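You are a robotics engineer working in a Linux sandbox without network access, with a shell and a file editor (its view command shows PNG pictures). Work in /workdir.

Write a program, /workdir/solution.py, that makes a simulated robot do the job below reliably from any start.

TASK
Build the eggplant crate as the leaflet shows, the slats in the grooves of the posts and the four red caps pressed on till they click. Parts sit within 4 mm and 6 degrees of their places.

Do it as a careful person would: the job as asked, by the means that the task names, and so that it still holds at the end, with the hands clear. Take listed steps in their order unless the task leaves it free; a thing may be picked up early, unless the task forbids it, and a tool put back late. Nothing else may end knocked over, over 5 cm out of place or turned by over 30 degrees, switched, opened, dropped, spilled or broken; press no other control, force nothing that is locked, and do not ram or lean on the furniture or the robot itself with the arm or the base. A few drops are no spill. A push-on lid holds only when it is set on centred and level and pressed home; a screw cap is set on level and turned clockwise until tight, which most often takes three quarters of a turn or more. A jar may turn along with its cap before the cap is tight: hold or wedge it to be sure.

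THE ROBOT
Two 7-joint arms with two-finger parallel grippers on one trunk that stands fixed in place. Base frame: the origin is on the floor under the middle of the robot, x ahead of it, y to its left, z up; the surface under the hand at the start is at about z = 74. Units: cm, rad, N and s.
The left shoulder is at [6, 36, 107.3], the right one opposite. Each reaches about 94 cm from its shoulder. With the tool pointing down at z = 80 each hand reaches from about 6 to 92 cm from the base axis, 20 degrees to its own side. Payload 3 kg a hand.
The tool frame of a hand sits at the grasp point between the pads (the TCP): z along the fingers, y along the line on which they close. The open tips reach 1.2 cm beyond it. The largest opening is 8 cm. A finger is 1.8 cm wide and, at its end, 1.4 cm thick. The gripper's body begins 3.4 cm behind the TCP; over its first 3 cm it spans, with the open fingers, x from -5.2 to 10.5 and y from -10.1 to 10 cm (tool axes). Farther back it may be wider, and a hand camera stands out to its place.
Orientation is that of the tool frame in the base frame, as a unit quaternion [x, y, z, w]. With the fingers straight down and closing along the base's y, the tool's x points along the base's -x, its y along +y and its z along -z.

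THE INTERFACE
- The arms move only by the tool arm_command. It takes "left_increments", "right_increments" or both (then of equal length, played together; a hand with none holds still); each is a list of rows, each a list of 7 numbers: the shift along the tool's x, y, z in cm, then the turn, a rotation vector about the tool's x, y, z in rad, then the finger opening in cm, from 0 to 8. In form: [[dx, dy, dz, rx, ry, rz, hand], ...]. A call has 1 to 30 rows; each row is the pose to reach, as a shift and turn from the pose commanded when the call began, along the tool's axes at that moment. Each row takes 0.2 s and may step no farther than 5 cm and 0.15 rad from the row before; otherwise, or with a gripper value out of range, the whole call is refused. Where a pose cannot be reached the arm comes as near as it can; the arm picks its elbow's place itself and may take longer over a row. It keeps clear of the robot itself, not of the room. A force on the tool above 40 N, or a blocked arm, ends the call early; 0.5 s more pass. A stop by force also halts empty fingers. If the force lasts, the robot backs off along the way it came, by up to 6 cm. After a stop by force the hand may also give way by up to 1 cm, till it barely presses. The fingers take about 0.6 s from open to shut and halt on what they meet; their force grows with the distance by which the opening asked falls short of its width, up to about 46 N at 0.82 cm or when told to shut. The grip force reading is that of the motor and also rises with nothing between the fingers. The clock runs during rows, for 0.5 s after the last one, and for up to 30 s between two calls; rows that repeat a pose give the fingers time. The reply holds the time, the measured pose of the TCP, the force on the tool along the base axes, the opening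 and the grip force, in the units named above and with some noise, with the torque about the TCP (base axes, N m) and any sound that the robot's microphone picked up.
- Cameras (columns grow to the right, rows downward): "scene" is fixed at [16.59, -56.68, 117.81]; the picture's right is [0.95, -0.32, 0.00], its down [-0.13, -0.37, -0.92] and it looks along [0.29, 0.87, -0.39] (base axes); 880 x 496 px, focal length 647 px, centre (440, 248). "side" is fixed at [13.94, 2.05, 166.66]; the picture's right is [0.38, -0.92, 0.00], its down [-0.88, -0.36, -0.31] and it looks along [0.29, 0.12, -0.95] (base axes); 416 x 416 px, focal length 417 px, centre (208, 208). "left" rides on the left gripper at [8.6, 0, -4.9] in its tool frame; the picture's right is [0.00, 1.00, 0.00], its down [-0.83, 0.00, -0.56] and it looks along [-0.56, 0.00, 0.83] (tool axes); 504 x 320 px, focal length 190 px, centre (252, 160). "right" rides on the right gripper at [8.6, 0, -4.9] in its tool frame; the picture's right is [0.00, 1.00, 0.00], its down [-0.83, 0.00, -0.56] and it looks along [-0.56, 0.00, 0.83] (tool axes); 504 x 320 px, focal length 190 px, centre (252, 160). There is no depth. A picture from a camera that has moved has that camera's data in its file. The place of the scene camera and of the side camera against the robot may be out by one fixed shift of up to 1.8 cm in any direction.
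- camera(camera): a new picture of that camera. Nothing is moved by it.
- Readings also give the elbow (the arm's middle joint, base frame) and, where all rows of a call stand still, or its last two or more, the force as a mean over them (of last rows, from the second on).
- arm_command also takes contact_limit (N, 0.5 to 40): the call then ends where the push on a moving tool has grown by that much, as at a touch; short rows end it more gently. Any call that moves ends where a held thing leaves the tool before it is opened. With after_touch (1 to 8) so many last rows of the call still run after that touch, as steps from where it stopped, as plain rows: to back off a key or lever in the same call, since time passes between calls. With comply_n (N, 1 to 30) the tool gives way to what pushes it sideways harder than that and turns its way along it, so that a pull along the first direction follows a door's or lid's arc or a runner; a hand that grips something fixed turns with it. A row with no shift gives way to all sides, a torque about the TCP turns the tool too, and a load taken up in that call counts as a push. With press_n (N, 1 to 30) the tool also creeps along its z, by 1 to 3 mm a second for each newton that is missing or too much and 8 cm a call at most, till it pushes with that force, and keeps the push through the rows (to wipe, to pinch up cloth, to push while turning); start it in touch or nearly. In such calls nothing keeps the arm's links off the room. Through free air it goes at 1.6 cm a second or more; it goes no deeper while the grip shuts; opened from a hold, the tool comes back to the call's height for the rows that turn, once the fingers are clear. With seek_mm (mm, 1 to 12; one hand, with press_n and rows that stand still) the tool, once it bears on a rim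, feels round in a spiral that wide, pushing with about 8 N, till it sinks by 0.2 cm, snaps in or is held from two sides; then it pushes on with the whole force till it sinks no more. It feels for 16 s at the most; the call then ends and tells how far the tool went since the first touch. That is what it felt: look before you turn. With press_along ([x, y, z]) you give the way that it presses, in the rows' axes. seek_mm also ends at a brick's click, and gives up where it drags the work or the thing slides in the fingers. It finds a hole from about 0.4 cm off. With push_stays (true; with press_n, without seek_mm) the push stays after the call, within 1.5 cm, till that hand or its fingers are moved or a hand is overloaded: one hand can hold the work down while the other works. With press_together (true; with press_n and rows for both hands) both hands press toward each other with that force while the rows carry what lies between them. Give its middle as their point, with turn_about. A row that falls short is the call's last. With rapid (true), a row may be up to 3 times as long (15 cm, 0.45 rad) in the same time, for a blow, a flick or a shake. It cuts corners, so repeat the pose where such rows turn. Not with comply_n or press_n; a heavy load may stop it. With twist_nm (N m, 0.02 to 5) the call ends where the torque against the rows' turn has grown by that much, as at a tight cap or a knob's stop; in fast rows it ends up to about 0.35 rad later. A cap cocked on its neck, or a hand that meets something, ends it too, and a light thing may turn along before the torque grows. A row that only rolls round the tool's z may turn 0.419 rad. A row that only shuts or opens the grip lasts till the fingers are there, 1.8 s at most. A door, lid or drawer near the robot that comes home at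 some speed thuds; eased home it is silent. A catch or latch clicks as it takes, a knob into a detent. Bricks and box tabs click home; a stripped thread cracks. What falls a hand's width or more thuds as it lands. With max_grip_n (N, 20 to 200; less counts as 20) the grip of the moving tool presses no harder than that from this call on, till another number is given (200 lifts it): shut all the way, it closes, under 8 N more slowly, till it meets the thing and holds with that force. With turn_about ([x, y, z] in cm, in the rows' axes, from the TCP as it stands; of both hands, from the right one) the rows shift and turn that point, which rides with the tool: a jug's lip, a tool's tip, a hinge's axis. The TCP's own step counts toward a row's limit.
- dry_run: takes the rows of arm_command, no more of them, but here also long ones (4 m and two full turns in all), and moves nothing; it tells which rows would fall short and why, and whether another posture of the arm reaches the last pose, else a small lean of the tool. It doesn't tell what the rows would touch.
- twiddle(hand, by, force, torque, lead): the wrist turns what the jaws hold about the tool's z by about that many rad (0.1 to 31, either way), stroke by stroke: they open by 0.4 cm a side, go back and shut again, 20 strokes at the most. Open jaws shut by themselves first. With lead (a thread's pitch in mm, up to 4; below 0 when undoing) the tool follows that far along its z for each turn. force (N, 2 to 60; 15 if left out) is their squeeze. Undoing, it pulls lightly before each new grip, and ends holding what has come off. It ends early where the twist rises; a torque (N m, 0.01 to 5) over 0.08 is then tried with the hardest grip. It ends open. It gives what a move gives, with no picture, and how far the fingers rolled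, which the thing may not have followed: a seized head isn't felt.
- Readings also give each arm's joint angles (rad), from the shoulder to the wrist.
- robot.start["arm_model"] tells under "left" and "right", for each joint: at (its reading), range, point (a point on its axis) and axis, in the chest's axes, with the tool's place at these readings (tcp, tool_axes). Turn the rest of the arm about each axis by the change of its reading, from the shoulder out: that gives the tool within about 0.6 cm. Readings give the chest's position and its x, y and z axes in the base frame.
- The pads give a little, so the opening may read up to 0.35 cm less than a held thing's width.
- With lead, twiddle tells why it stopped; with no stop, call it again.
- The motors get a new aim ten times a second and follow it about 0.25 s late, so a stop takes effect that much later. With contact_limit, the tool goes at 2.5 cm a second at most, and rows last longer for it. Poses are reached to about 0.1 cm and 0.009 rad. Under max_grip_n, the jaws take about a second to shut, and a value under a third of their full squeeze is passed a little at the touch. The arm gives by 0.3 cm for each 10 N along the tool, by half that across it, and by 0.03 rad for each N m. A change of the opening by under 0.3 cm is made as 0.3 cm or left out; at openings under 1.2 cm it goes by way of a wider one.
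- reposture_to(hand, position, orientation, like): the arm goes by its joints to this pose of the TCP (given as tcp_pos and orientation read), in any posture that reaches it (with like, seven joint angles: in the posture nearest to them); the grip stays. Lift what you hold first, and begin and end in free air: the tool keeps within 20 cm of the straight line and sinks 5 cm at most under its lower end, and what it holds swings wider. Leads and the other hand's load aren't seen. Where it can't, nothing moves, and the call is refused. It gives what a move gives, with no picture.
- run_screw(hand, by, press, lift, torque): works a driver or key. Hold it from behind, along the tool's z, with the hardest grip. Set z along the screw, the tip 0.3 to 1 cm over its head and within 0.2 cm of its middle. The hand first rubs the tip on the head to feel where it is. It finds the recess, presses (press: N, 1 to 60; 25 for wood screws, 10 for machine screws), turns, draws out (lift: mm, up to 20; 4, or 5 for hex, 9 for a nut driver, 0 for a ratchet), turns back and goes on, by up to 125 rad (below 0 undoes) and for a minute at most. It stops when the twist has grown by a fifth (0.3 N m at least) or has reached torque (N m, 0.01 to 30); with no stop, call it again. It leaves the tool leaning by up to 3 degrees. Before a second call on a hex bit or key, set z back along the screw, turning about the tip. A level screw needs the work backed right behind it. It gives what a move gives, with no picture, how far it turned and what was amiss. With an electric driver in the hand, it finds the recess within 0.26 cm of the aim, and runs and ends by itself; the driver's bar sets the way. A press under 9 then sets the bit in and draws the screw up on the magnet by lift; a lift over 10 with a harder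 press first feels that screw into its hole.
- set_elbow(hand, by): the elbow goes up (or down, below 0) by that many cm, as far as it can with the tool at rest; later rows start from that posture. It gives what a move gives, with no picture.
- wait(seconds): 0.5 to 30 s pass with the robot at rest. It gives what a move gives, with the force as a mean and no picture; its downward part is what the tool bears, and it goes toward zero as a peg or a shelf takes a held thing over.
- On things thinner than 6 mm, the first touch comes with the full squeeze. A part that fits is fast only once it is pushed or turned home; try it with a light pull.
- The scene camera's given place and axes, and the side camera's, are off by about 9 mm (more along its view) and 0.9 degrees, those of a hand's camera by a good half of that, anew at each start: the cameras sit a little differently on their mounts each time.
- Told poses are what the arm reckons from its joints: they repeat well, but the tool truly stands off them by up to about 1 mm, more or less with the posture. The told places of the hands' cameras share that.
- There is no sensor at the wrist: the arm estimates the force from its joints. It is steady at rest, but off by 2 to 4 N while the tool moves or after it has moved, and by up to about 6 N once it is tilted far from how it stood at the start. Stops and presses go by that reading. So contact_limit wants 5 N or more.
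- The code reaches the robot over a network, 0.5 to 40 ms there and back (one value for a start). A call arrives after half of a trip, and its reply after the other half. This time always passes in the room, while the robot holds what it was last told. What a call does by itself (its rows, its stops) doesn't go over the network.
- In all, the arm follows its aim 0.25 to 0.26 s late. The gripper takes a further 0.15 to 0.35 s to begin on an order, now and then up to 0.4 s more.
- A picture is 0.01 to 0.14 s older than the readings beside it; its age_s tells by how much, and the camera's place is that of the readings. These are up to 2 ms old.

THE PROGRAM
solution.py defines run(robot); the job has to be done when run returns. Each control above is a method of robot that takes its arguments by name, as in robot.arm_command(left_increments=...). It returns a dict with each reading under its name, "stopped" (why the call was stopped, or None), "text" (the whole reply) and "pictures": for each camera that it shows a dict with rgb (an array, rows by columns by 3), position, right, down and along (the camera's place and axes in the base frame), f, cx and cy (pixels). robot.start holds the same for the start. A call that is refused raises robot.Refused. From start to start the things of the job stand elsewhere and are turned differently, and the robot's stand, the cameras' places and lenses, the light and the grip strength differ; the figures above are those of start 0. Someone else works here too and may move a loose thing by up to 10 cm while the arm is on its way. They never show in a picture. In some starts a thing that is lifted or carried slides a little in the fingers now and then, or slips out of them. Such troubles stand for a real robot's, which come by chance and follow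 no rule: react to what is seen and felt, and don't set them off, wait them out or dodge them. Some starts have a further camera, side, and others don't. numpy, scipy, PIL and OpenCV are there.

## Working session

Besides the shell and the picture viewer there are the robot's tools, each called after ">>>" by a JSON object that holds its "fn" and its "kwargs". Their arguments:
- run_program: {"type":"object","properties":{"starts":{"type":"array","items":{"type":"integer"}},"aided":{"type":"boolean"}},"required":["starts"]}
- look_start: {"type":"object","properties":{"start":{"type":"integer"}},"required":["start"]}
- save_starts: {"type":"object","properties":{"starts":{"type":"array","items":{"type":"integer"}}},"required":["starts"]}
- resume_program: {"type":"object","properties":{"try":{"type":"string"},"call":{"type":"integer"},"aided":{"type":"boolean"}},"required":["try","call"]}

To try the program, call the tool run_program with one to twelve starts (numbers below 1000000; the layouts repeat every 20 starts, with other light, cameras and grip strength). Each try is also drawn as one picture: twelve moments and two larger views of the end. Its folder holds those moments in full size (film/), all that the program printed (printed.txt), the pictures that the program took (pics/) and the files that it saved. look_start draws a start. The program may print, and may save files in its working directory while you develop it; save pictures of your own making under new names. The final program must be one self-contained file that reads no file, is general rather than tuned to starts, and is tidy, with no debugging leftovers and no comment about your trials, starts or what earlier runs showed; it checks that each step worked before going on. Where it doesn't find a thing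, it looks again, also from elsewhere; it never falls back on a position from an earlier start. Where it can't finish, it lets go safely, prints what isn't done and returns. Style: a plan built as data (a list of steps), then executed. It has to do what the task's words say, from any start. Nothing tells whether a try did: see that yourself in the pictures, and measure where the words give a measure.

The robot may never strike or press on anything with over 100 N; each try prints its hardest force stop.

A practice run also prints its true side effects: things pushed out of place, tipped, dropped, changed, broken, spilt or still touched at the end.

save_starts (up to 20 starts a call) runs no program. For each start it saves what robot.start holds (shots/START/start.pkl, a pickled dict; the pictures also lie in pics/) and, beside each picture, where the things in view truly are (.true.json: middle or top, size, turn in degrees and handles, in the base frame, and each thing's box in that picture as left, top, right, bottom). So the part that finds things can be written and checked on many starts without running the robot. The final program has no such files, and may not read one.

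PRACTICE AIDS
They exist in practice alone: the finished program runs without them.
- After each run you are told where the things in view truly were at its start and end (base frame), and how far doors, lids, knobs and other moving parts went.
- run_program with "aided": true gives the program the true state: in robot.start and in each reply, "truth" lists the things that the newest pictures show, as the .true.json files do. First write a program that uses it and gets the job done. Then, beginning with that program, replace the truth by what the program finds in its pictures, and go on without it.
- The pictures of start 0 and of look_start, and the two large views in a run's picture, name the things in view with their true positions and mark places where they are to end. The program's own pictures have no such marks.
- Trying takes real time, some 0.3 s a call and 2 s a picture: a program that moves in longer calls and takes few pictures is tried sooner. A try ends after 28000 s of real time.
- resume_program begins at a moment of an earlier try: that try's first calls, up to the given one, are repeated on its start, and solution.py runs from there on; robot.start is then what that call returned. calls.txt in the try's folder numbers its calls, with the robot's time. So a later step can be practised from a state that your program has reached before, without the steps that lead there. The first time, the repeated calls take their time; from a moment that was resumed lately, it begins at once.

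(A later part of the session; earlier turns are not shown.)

View /workdir/v/scenes0.png

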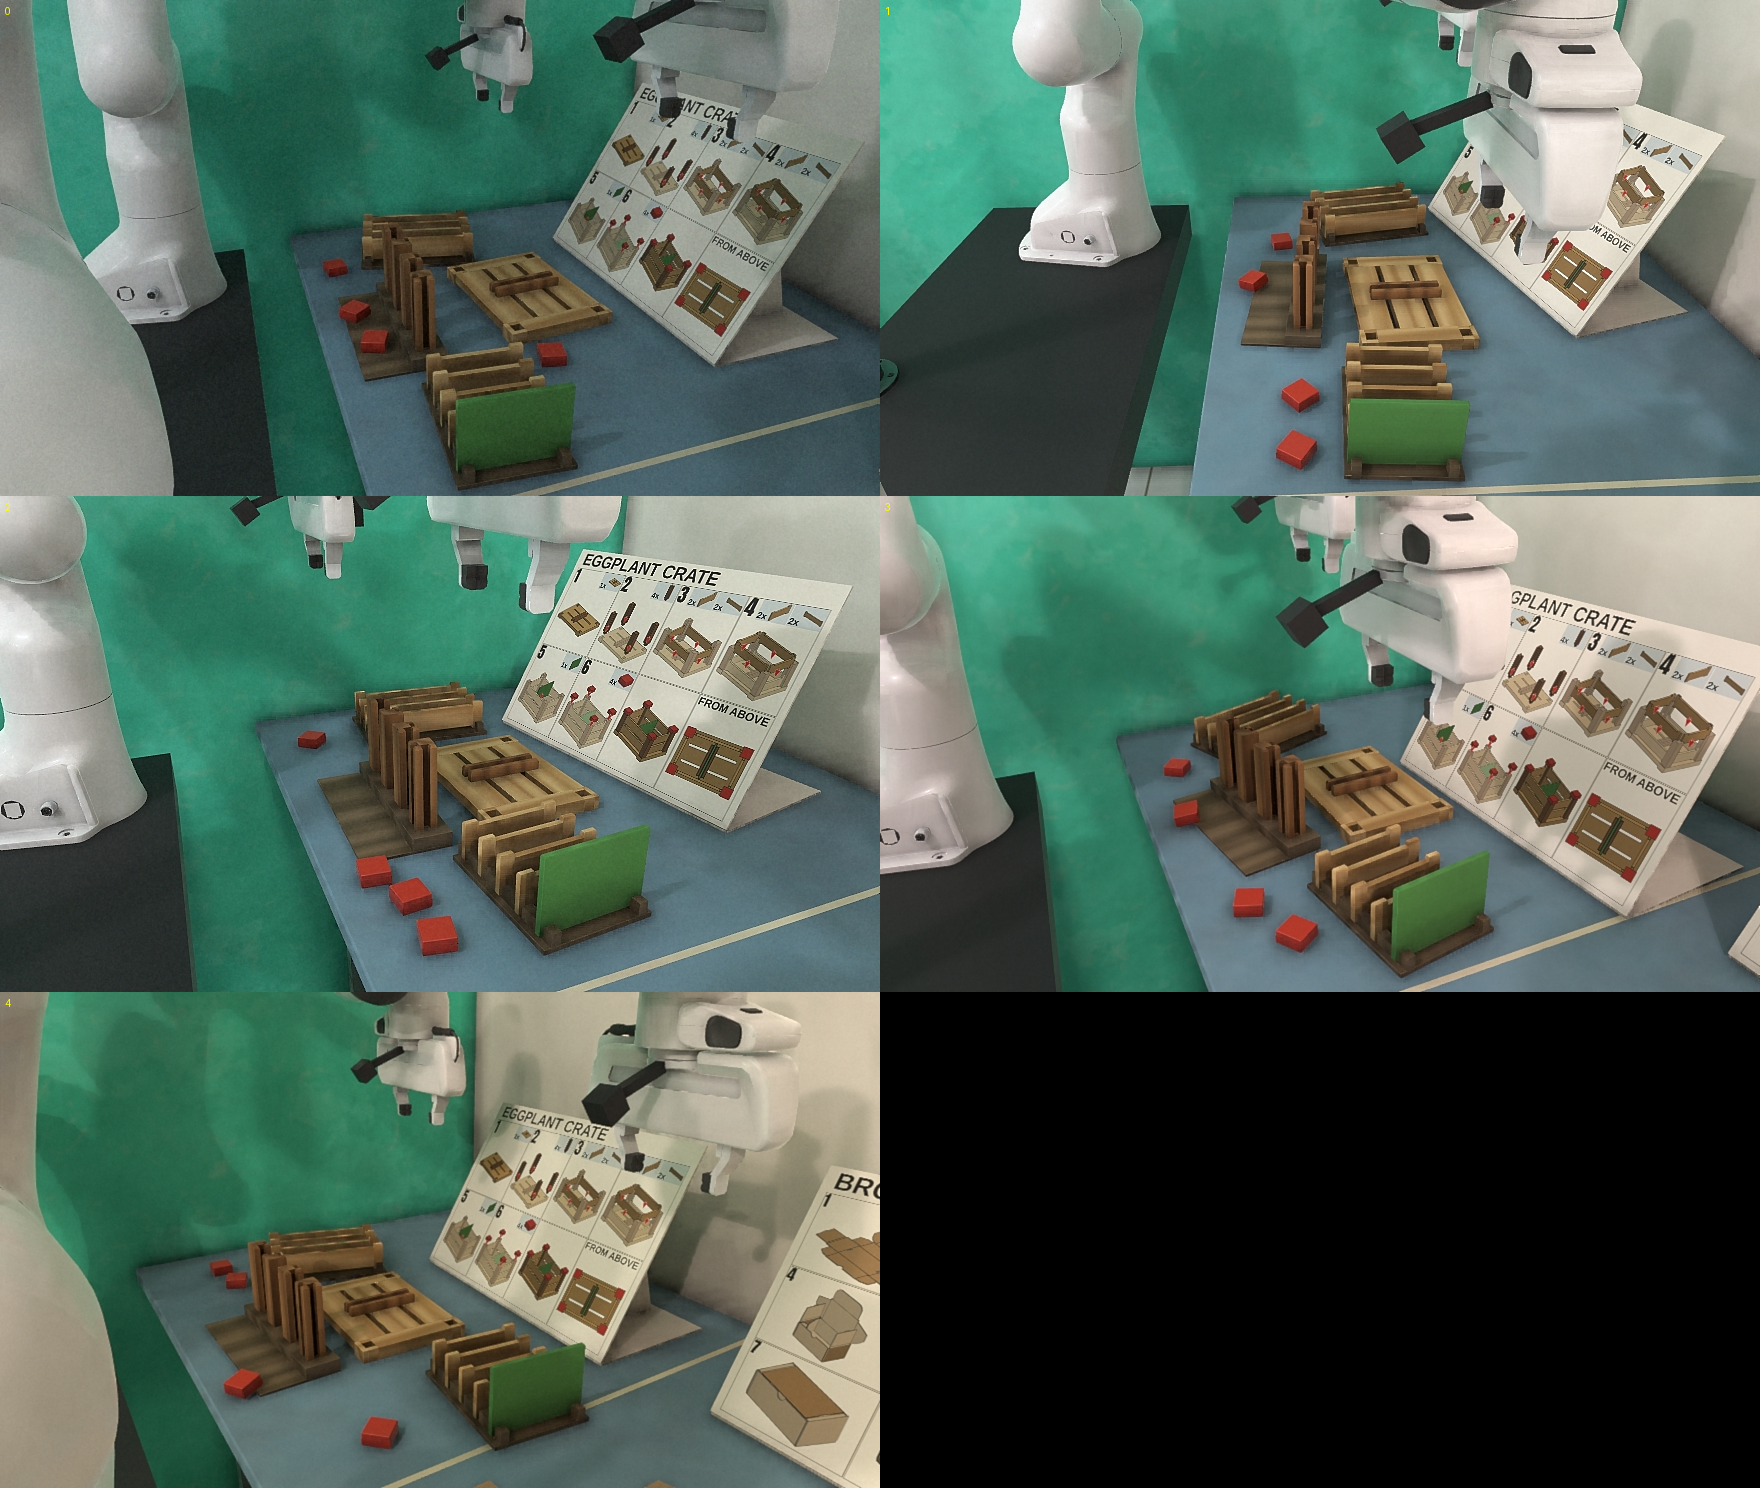

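View /workdir/v/scenes1.png

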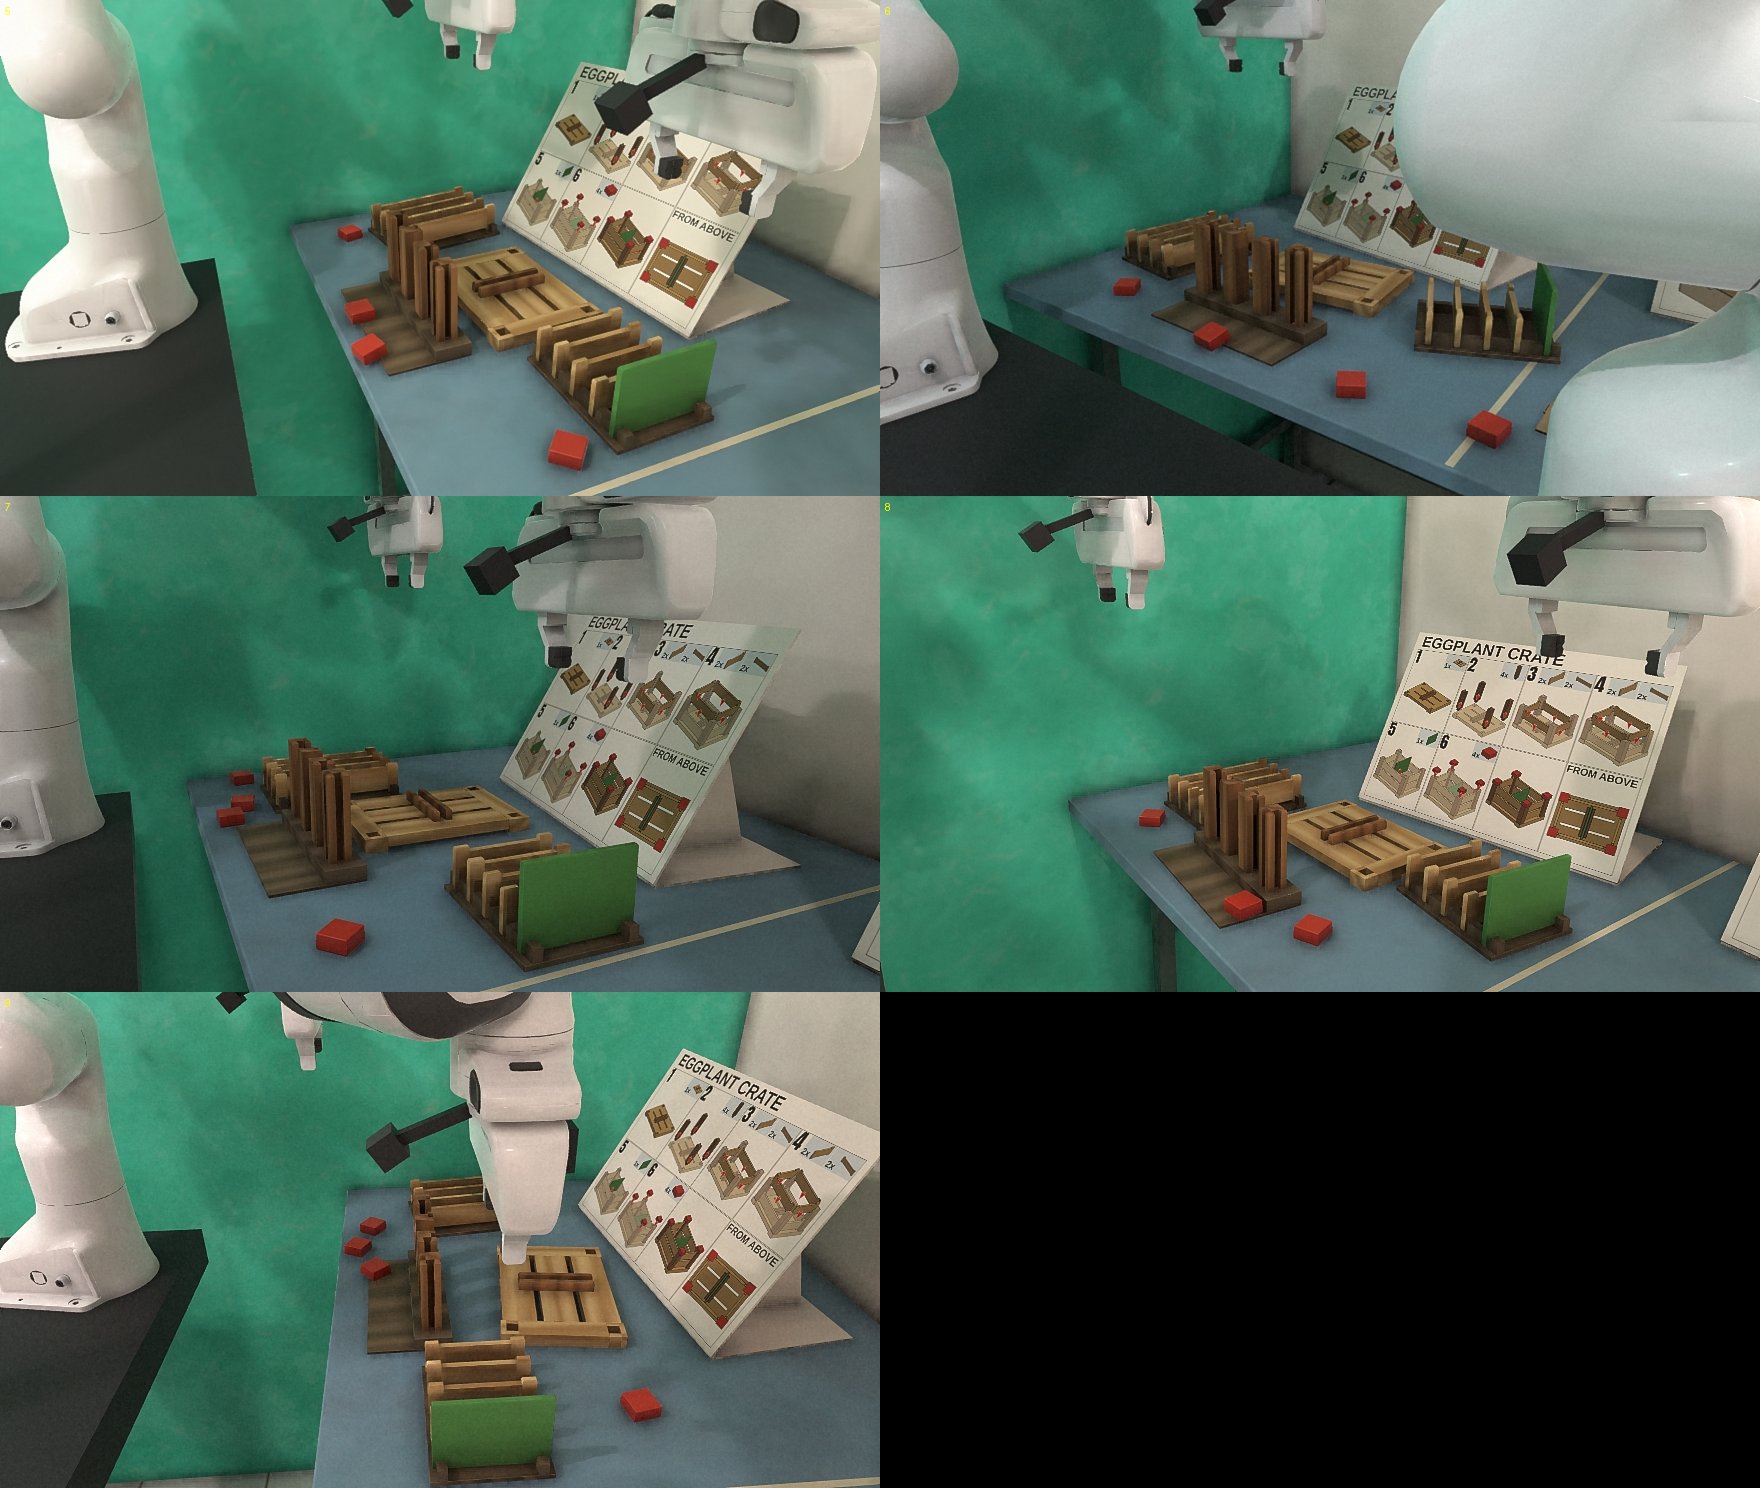

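View /workdir/v/scenes2.png

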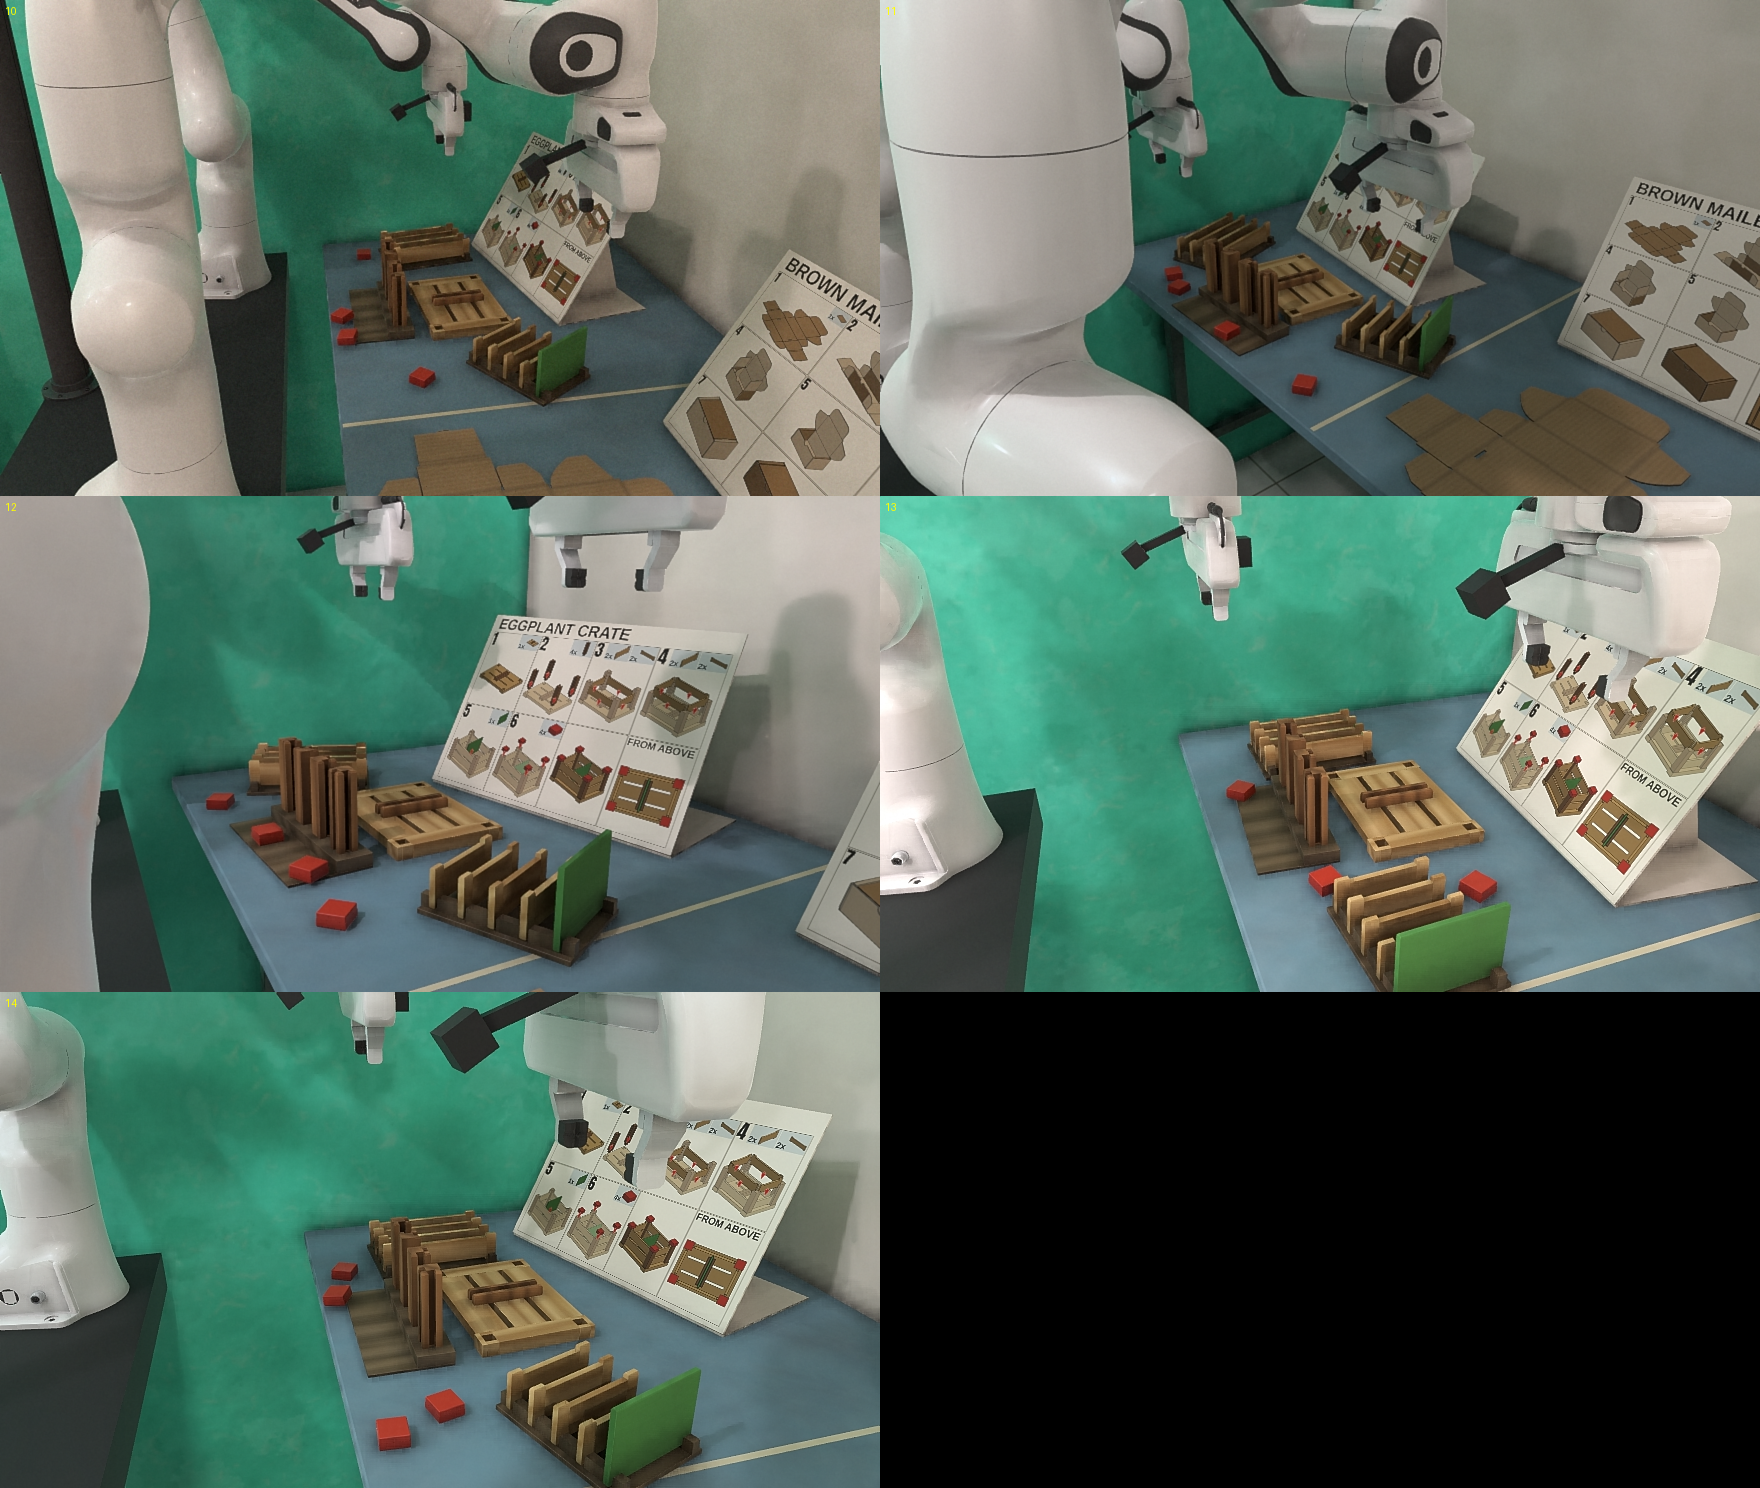

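View /workdir/v/scenes3.png

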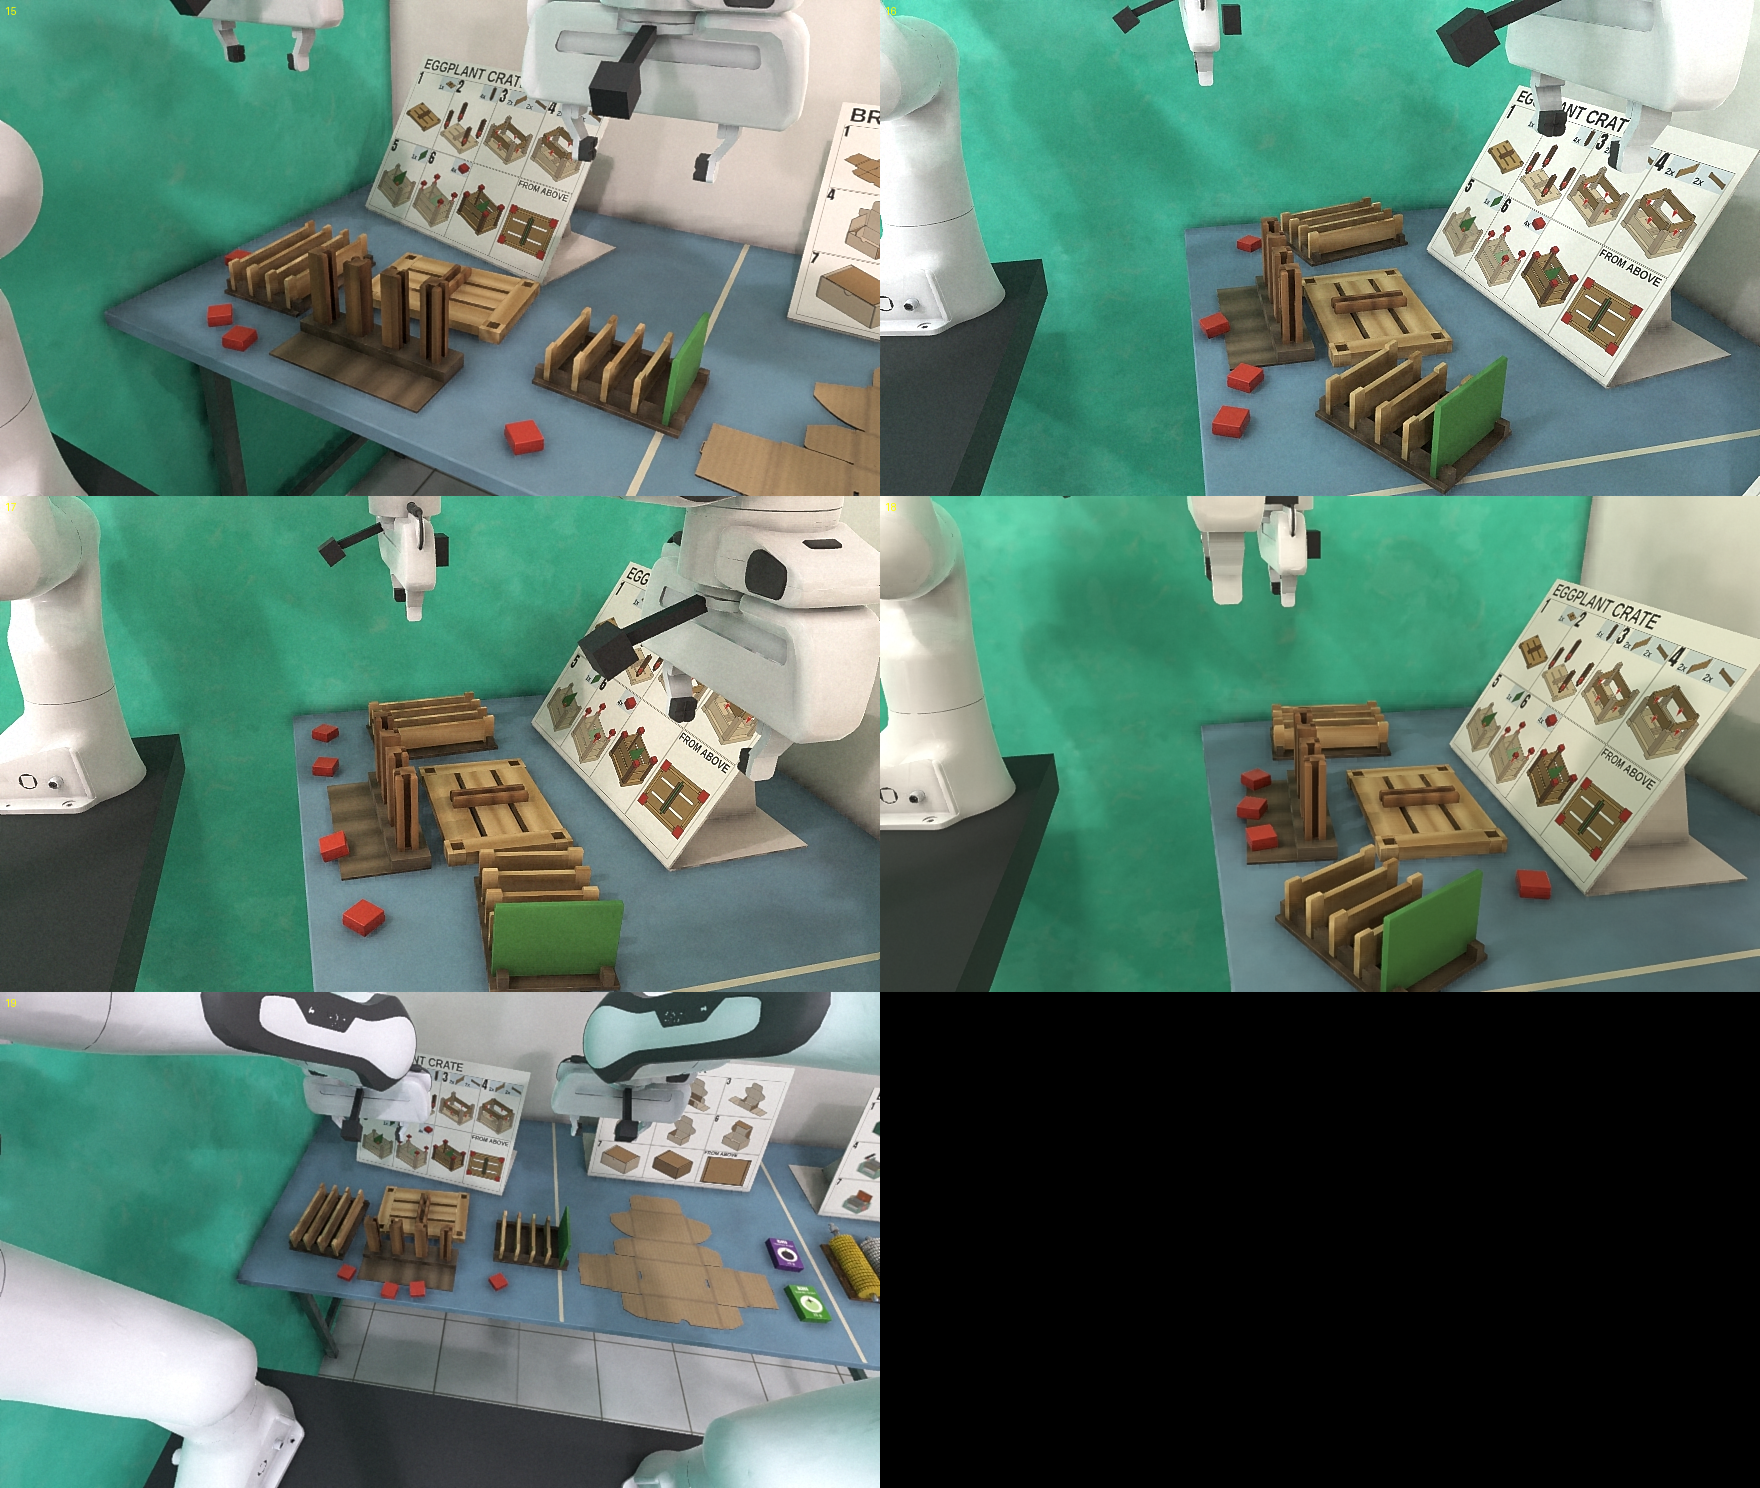

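```bash
cd /workdir; cat > solution.py <<'E'
import numpy as np, time, pickle
from scipy.spatial.transform import Rotation as Rot
DOWN=np.array([[-1.,0,0],[0,1,0],[0,0,-1]])
def ori(yaw=0,pitch=0,roll=0):
    return Rot.from_euler('z',yaw,degrees=True).as_matrix()@DOWN@Rot.from_euler('y',pitch,degrees=True).as_matrix()@Rot.from_euler('x',roll,degrees=True).as_matrix()
class Arm:
    def __init__(s,robot,side):
        s.r=robot;s.side=side;s.last=robot.start
        s.p=np.array(s.last[side+'_tcp_pos'],float);s.R=Rot.from_quat(s.last[side+'_orientation']).as_matrix();s.g=8.
    def go(s,p,R=None,g=None,step=4.,**kw):
        p=np.array(p,float);R=s.R if R is None else R;g=s.g if g is None else g
        d=s.R.T@(p-s.p);rv=Rot.from_matrix(s.R.T@R).as_rotvec()
        n=int(max(1,np.ceil(np.linalg.norm(d)/step),np.ceil(np.linalg.norm(rv)/0.14)))
        rows=[[*(d*k/n),*(rv*k/n),g] for k in range(1,n+1)]
        rows+= [rows[-1]]*2
        t=time.time()
        s.last=s.r.arm_command(**{s.side+'_increments':[[float(v) for v in r] for r in rows]},**kw)
        s.p=p;s.R=R;s.g=g
        e=np.array(s.last[s.side+'_tcp_pos'])-p
        er=Rot.from_matrix(R.T@Rot.from_quat(s.last[s.side+'_orientation']).as_matrix()).as_rotvec()
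        print('go',p,'err',e.round(2),er.round(3),s.last['stopped'],'pics',list(s.last.get('pictures',{})),'t %.1f'%(time.time()-t),s.last['clock'],s.last[s.side+'_joint angles'])
        return s.last
def run(robot):
    L=Arm(robot,'left');Rr=Arm(robot,'right')
    r=Rr.go([40,-40,105],ori(0))
    print(r['text']); print([k for k in r])
    shots=[]
    def cam():
        t=time.time()
        r=robot.camera(camera='left');print('cam',time.time()-t,r['clock']);shots.append(r);return r
    L.go([50,18,105],ori(0));r=cam();print(r['text']);print([k for k in r])
    L.go([54,17,92],ori(0));cam()
    L.go([54,17,92],ori(0,-20));cam()
    L.go([56,8,84],ori(0));cam()
    L.go([56,8,92],ori(0))
    L.go([36,15,92],ori(0));cam()
    L.go([38,12,89],ori(0,-20));cam()
    L.go([38,12,95],ori(90));cam()
    L.go([45,38,92],ori(90));cam()
    L.go([45,38,86],ori(0));cam()
    L.go([45,38,95],ori(0))
    L.go([40,-7,95],ori(0));cam()
    L.go([40,-5,88],ori(-90));cam()
    pickle.dump(shots,open('shots.pkl','wb'))
E
```

```text
(no output)
```

>>> {"fn": "run_program", "kwargs": {"starts": [0], "aided": true}}

```text
start 0: the program crashed; ended at 5 s after 3 calls; force stops 0; side effects: none; picture: runs/002_start0/film.png
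truly, at the start (base frame, cm): crate floor middle [54.3, 16.8, 75.6], turned -86.0 degrees; corner post middle [36.4, 22.7, 80.1], turned -92.0 degrees; corner post middle [36.2, 17.3, 80.1], turned -2.0 degrees; corner post middle [36.1, 11.9, 80.1], turned -92.0 degrees; corner post middle [35.9, 6.5, 80.1], turned 178.0 degrees; long slat middle [45.6, 43.6, 77.0], turned -13.0 degrees; short slat middle [39.7, -1.2, 77.0], turned -5.0 degrees; long slat middle [44.8, 40.3, 77.0], turned -13.0 degrees; short slat middle [39.4, -4.6, 77.0], turned -5.0 degrees; long slat middle [44.0, 36.9, 77.0], turned -13.0 degrees; short slat middle [39.1, -7.9, 77.0], turned -5.0 degrees; long slat middle [43.2, 33.6, 77.0], turned -13.0 degrees; short slat middle [38.8, -11.3, 77.0], turned -5.0 degrees; divider middle [38.5, -14.7, 78.9], turned -5.0 degrees; corner cap middle [29.8, 19.1, 75.2], turned -141.0 degrees; corner cap middle [29.7, 34.9, 74.8], turned -82.0 degrees
truly, at the end (base frame, cm): crate floor middle [54.3, 16.8, 75.6], turned -86.0 degrees; corner post middle [36.4, 22.7, 80.1], turned -92.0 degrees; corner post middle [36.2, 17.3, 80.1], turned -2.0 degrees; corner post middle [36.1, 11.9, 80.1], turned -92.0 degrees; corner post middle [35.9, 6.5, 80.1], turned 178.0 degrees; long slat middle [45.6, 43.6, 77.0], turned -13.0 degrees; short slat middle [39.7, -1.2, 77.0], turned -5.0 degrees; long slat middle [44.8, 40.3, 77.0], turned -13.0 degrees; short slat middle [39.4, -4.6, 77.0], turned -5.0 degrees; long slat middle [44.0, 36.9, 77.0], turned -13.0 degrees; short slat middle [39.1, -7.9, 77.0], turned -5.0 degrees; long slat middle [43.2, 33.6, 77.0], turned -13.0 degrees; short slat middle [38.8, -11.3, 77.0], turned -5.0 degrees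; divider middle [38.5, -14.7, 78.9], turned -5.0 degrees; corner cap middle [29.8, 19.1, 75.2], turned -141.0 degrees; corner cap middle [29.7, 34.9, 74.8], turned -82.0 degrees
go [ 40. -40. 105.] err [-0.1  -0.01  0.03] [ 0.    -0.002  0.   ] None pics [] t 1.1 2.6 [0.098, -0.648, -0.208, 2.723, -0.141, 1.059, 0.002]
clock: 2.6
left_tcp_pos: [57.02, 36.15, 99.56]
left_orientation: [-0.001, 1.0, 0.0, 0.0]
left_ft_force: [0.0, 0.1, -0.8]
left_mean force: [0.22, 0.21, -0.66]
left_wrist_torque: [0.06, 0.13, 0.14]
left_grip_width: 8.0
left_gripper_force: 0.0
left_joint angles: [0.003, -0.016, -0.007, 2.297, 0.0, 0.86, 0.0]
left_elbow: [13.71, 35.99, 138.99]
right_tcp_pos: [39.9, -40.01, 105.03]
right_orientation: [0.0, 1.0, 0.0, 0.001]
right_ft_force: [-1.4, 0.4, -1.9]
right_mean force: [-2.05, 0.11, -0.74]
right_wrist_torque: [-0.05, -0.24, -0.03]
right_grip_width: 8.0
right_gripper_force: 0.0
right_joint angles: [0.098, -0.648, -0.208, 2.723, -0.141, 1.059, 0.002]
right_elbow: [-6.41, -38.91, 137.39]
right joints allow a turn about the tool's z of: [3.142, -4.538]
chest position: [-0.0, -0.01, 107.31]
chest axes: [[1.0, -0.0001, 0.0], [0.0001, 1.0, 0.0], [0.0, 0.0, 1.0]]
['stopped', 'text', 'clock', 'left_tcp_pos', 'left_orientation', 'left_ft_force', 'left_mean force', 'left_wrist_torque', 'left_grip_width', 'left_gripper_force', 'left_joint angles', 'left_elbow', 'right_tcp_pos', 'right_orientation', 'right_ft_force', 'right_mean force', 'right_wrist_torque', 'right_grip_width', 'right_gripper_force', 'right_joint angles', 'right_elbow', "right joints allow a turn about the tool's z of", 'chest position', 'chest axes', 'truth', 'pictures']
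go [ 50.  18. 105.] err [-0.04 -0.02  0.01] [ 0.     0.    -0.004] None pics [] t 0.9 4.7 [0.18, -0.195, 0.202, 2.342, 0.047, 0.991, 0.356]
Traceback (most recent call last):
  File "solution.py", line 31, in run
    L.go([50,18,105],ori(0));r=cam();print(r['text']);print([k for k in r])
                               ~~~^^
  File "solution.py", line 30, in cam
    r=robot.camera(camera='left');print('cam',time.time()-t,r['clock']);shots.append(r);return r
                                                            ~^^^^^^^^^
KeyError: 'clock'
```

```bash
cd /workdir; sed -i "s/print('cam',time.time()-t,r\['clock'\])/print('cam',time.time()-t)/" solution.py; ls runs/002_start0; cat runs/002_start0/calls.txt | cut -c1-300
```

```text
calls.txt
film
film.png
pics
printed.txt
solution.py
1 2.6 s arm_command
2 4.7 s arm_command
3 4.7 s camera
```

>>> {"fn": "run_program", "kwargs": {"starts": [0], "aided": true}}

```text
start 0: the program ran to its end; ended at 32 s after 25 calls; force stops 0; side effects: none; picture: runs/003_start0/film.png
truly, at the start (base frame, cm): crate floor middle [54.3, 16.8, 75.6], turned -86.0 degrees; corner post middle [36.4, 22.7, 80.1], turned -92.0 degrees; corner post middle [36.2, 17.3, 80.1], turned -2.0 degrees; corner post middle [36.1, 11.9, 80.1], turned -92.0 degrees; corner post middle [35.9, 6.5, 80.1], turned 178.0 degrees; long slat middle [45.6, 43.6, 77.0], turned -13.0 degrees; short slat middle [39.7, -1.2, 77.0], turned -5.0 degrees; long slat middle [44.8, 40.3, 77.0], turned -13.0 degrees; short slat middle [39.4, -4.6, 77.0], turned -5.0 degrees; long slat middle [44.0, 36.9, 77.0], turned -13.0 degrees; short slat middle [39.1, -7.9, 77.0], turned -5.0 degrees; long slat middle [43.2, 33.6, 77.0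], turned -13.0 degrees; short slat middle [38.8, -11.3, 77.0], turned -5.0 degrees; divider middle [38.5, -14.7, 78.9], turned -5.0 degrees; corner cap middle [29.8, 19.1, 75.2], turned -141.0 degrees; corner cap middle [29.7, 34.9, 74.8], turned -82.0 degrees
truly, at the end (base frame, cm): crate floor middle [54.3, 16.8, 75.6], turned -86.0 degrees; corner post middle [36.4, 22.7, 80.1], turned -92.0 degrees; corner post middle [36.2, 17.3, 80.1], turned -2.0 degrees; corner post middle [36.1, 11.9, 80.1], turned -92.0 degrees; corner post middle [35.9, 6.5, 80.1], turned 178.0 degrees; long slat middle [45.6, 43.6, 77.0], turned -13.0 degrees; short slat middle [39.7, -1.2, 77.0], turned -5.0 degrees; long slat middle [44.8, 40.3, 77.0], turned -13.0 degrees; short slat middle [39.4, -4.6, 77.0], turned -5.0 degrees; long slat middle [44.0, 36.9, 77.0], turned -13.0 degrees; short slat middle [39.1, -7.9, 77.0], turned -5.0 degrees; long slat middle [43.2, 33.6, 77.0], turned -13.0 degrees; short slat middle [38.8, -11.3, 77.0], turned -5.0 degrees; divider middle [38.5, -14.7, 78.9], turned -5.0 degrees; corner cap middle [29.8, 19.1, 75.2], turned -141.0 degrees; corner cap middle [29.7, 34.9, 74.8], turned -82.0 degrees
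mean force', 'left_wrist_torque', 'left_grip_width', 'left_gripper_force', 'left_joint angles', 'left_elbow', 'right_tcp_pos', 'right_orientation', 'right_ft_force', 'right_mean force', 'right_wrist_torque', 'right_grip_width', 'right_gripper_force', 'right_joint angles', 'right_elbow', "right joints allow a turn about the tool's z of", 'chest position', 'chest axes', 'truth', 'pictures']
go [ 50.  18. 105.] err [-0.02 -0.02  0.01] [ 0.     0.    -0.004] None pics [] t 1.0 4.7 [0.18, -0.194, 0.202, 2.342, 0.047, 0.991, 0.356]
cam 0.2887871265411377
taken
['stopped', 'text', 'taken', 'truth', 'pictures']
go [54. 17. 92.] err [ 0.01 -0.09 -0.05] [ 0.     0.    -0.002] None pics [] t 0.8 6.4 [0.173, 0.138, 0.204, 2.332, -0.044, 0.675, 0.412]
cam 0.32928013801574707
go [54. 17. 92.] err [ 0.02 -0.04 -0.02] [-0.002 -0.001  0.   ] None pics [] t 0.7 7.9 [0.236, 0.08, 0.103, 2.522, -0.538, 0.243, 0.841]
cam 0.24173736572265625
go [56.  8. 84.] err [-0.02 -0.07 -0.03] [-0.002  0.004 -0.002] None pics [] t 0.8 9.7 [0.248, 0.45, 0.258, 2.129, -0.202, 0.588, 0.653]
cam 0.2408585548400879
go [56.  8. 92.] err [-0.01 -0.05  0.  ] [-0.002  0.002 -0.002] None pics [] t 0.6 11.0 [0.216, 0.29, 0.3, 2.121, -0.126, 0.75, 0.599]
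go [36. 15. 92.] err [ 0.05 -0.02 -0.03] [-0.002  0.002 -0.002] None pics [] t 1.0 13.1 [0.286, -0.281, 0.356, 2.813, 0.171, 0.602, 0.49]
cam 0.3484804630279541
go [38. 12. 89.] err [-0.04 -0.05  0.02] [-0.006  0.003 -0.001] None pics [] t 0.8 14.7 [-0.232, -0.175, 0.869, 2.857, -0.559, 0.145, 1.194]
cam 0.23262691497802734
go [38. 12. 95.] err [ 0.05 -0.04  0.02] [-0.004 -0.001 -0.   ] None pics [] t 1.5 18.0 [-0.035, -0.311, 0.71, 2.679, 0.305, 0.73, 1.99]
cam 0.27626538276672363
go [45. 38. 92.] err [-0.02  0.    0.02] [-0.004 -0.001  0.003] None pics [] t 1.1 20.4 [-0.347, -0.206, 0.316, 2.74, 0.106, 0.602, 1.443]
cam 0.3400919437408447
go [45. 38. 86.] err [-0.01 -0.05  0.01] [ 0.002 -0.002  0.002] None pics [] t 1.4 23.7 [-0.232, -0.012, 0.183, 2.761, 0.014, 0.391, -0.061]
cam 0.2892343997955322
go [45. 38. 95.] err [-0.03 -0.06  0.03] [0.    0.002 0.   ] None pics [] t 0.7 25.2 [-0.209, -0.279, 0.169, 2.721, 0.072, 0.698, -0.103]
go [40. -7. 95.] err [-0.03 -0.1   0.03] [0.    0.002 0.   ] None pics [] t 1.4 28.5 [0.19, 0.213, 0.723, 2.196, -0.195, 0.796, 1.04]
cam 0.3519723415374756
go [40. -5. 88.] err [ 0.05 -0.07 -0.01] [ 0.001 -0.001  0.003] None pics [] t 1.4 31.9 [-0.031, 0.421, 0.895, 2.258, -0.527, 0.679, -0.33]
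cam 0.2714090347290039
```

```bash
cd /workdir; ls runs/003_start0 runs/003_start0/pics; cat > mont.py <<'E'
import sys,glob
from PIL import Image, ImageDraw
def mont(files,out,cols=3,scale=1.0):
    ims=[Image.open(f).convert('RGB') for f in files]
    ims=[i.resize((int(i.width*scale),int(i.height*scale)),Image.LANCZOS) for i in ims]
    w=max(i.width for i in ims);h=max(i.height for i in ims)
    W=Image.new('RGB',(w*cols,h*((len(ims)+cols-1)//cols)))
    for k,(i,f) in enumerate(zip(ims,files)):
        ImageDraw.Draw(i).text((3,3),f.split('/')[-1],fill='yellow')
        W.paste(i,((k%cols)*w,(k//cols)*h))
    W.save(out)
if __name__=='__main__':
    mont(sys.argv[4:],sys.argv[1],int(sys.argv[2]),float(sys.argv[3]))
E
python3 mont.py v/a.png 3 1.2 $(ls runs/003_start0/pics/*left.png | tail -11)
```

```text
runs/003_start0:
calls.txt
film
film.png
pics
printed.txt
shots.pkl
solution.py

runs/003_start0/pics:
000_left.json
000_left.png
000_right.json
000_right.png
000_scene.json
000_scene.png
000_side.json
000_side.png
003_left.json
003_left.png
006_left.json
006_left.png
008_left.json
008_left.png
010_left.json
010_left.png
014_left.json
014_left.png
016_left.json
016_left.png
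018_left.json
018_left.png
021_left.json
021_left.png
023_left.json
023_left.png
027_left.json
027_left.png
029_left.json
029_left.png
```

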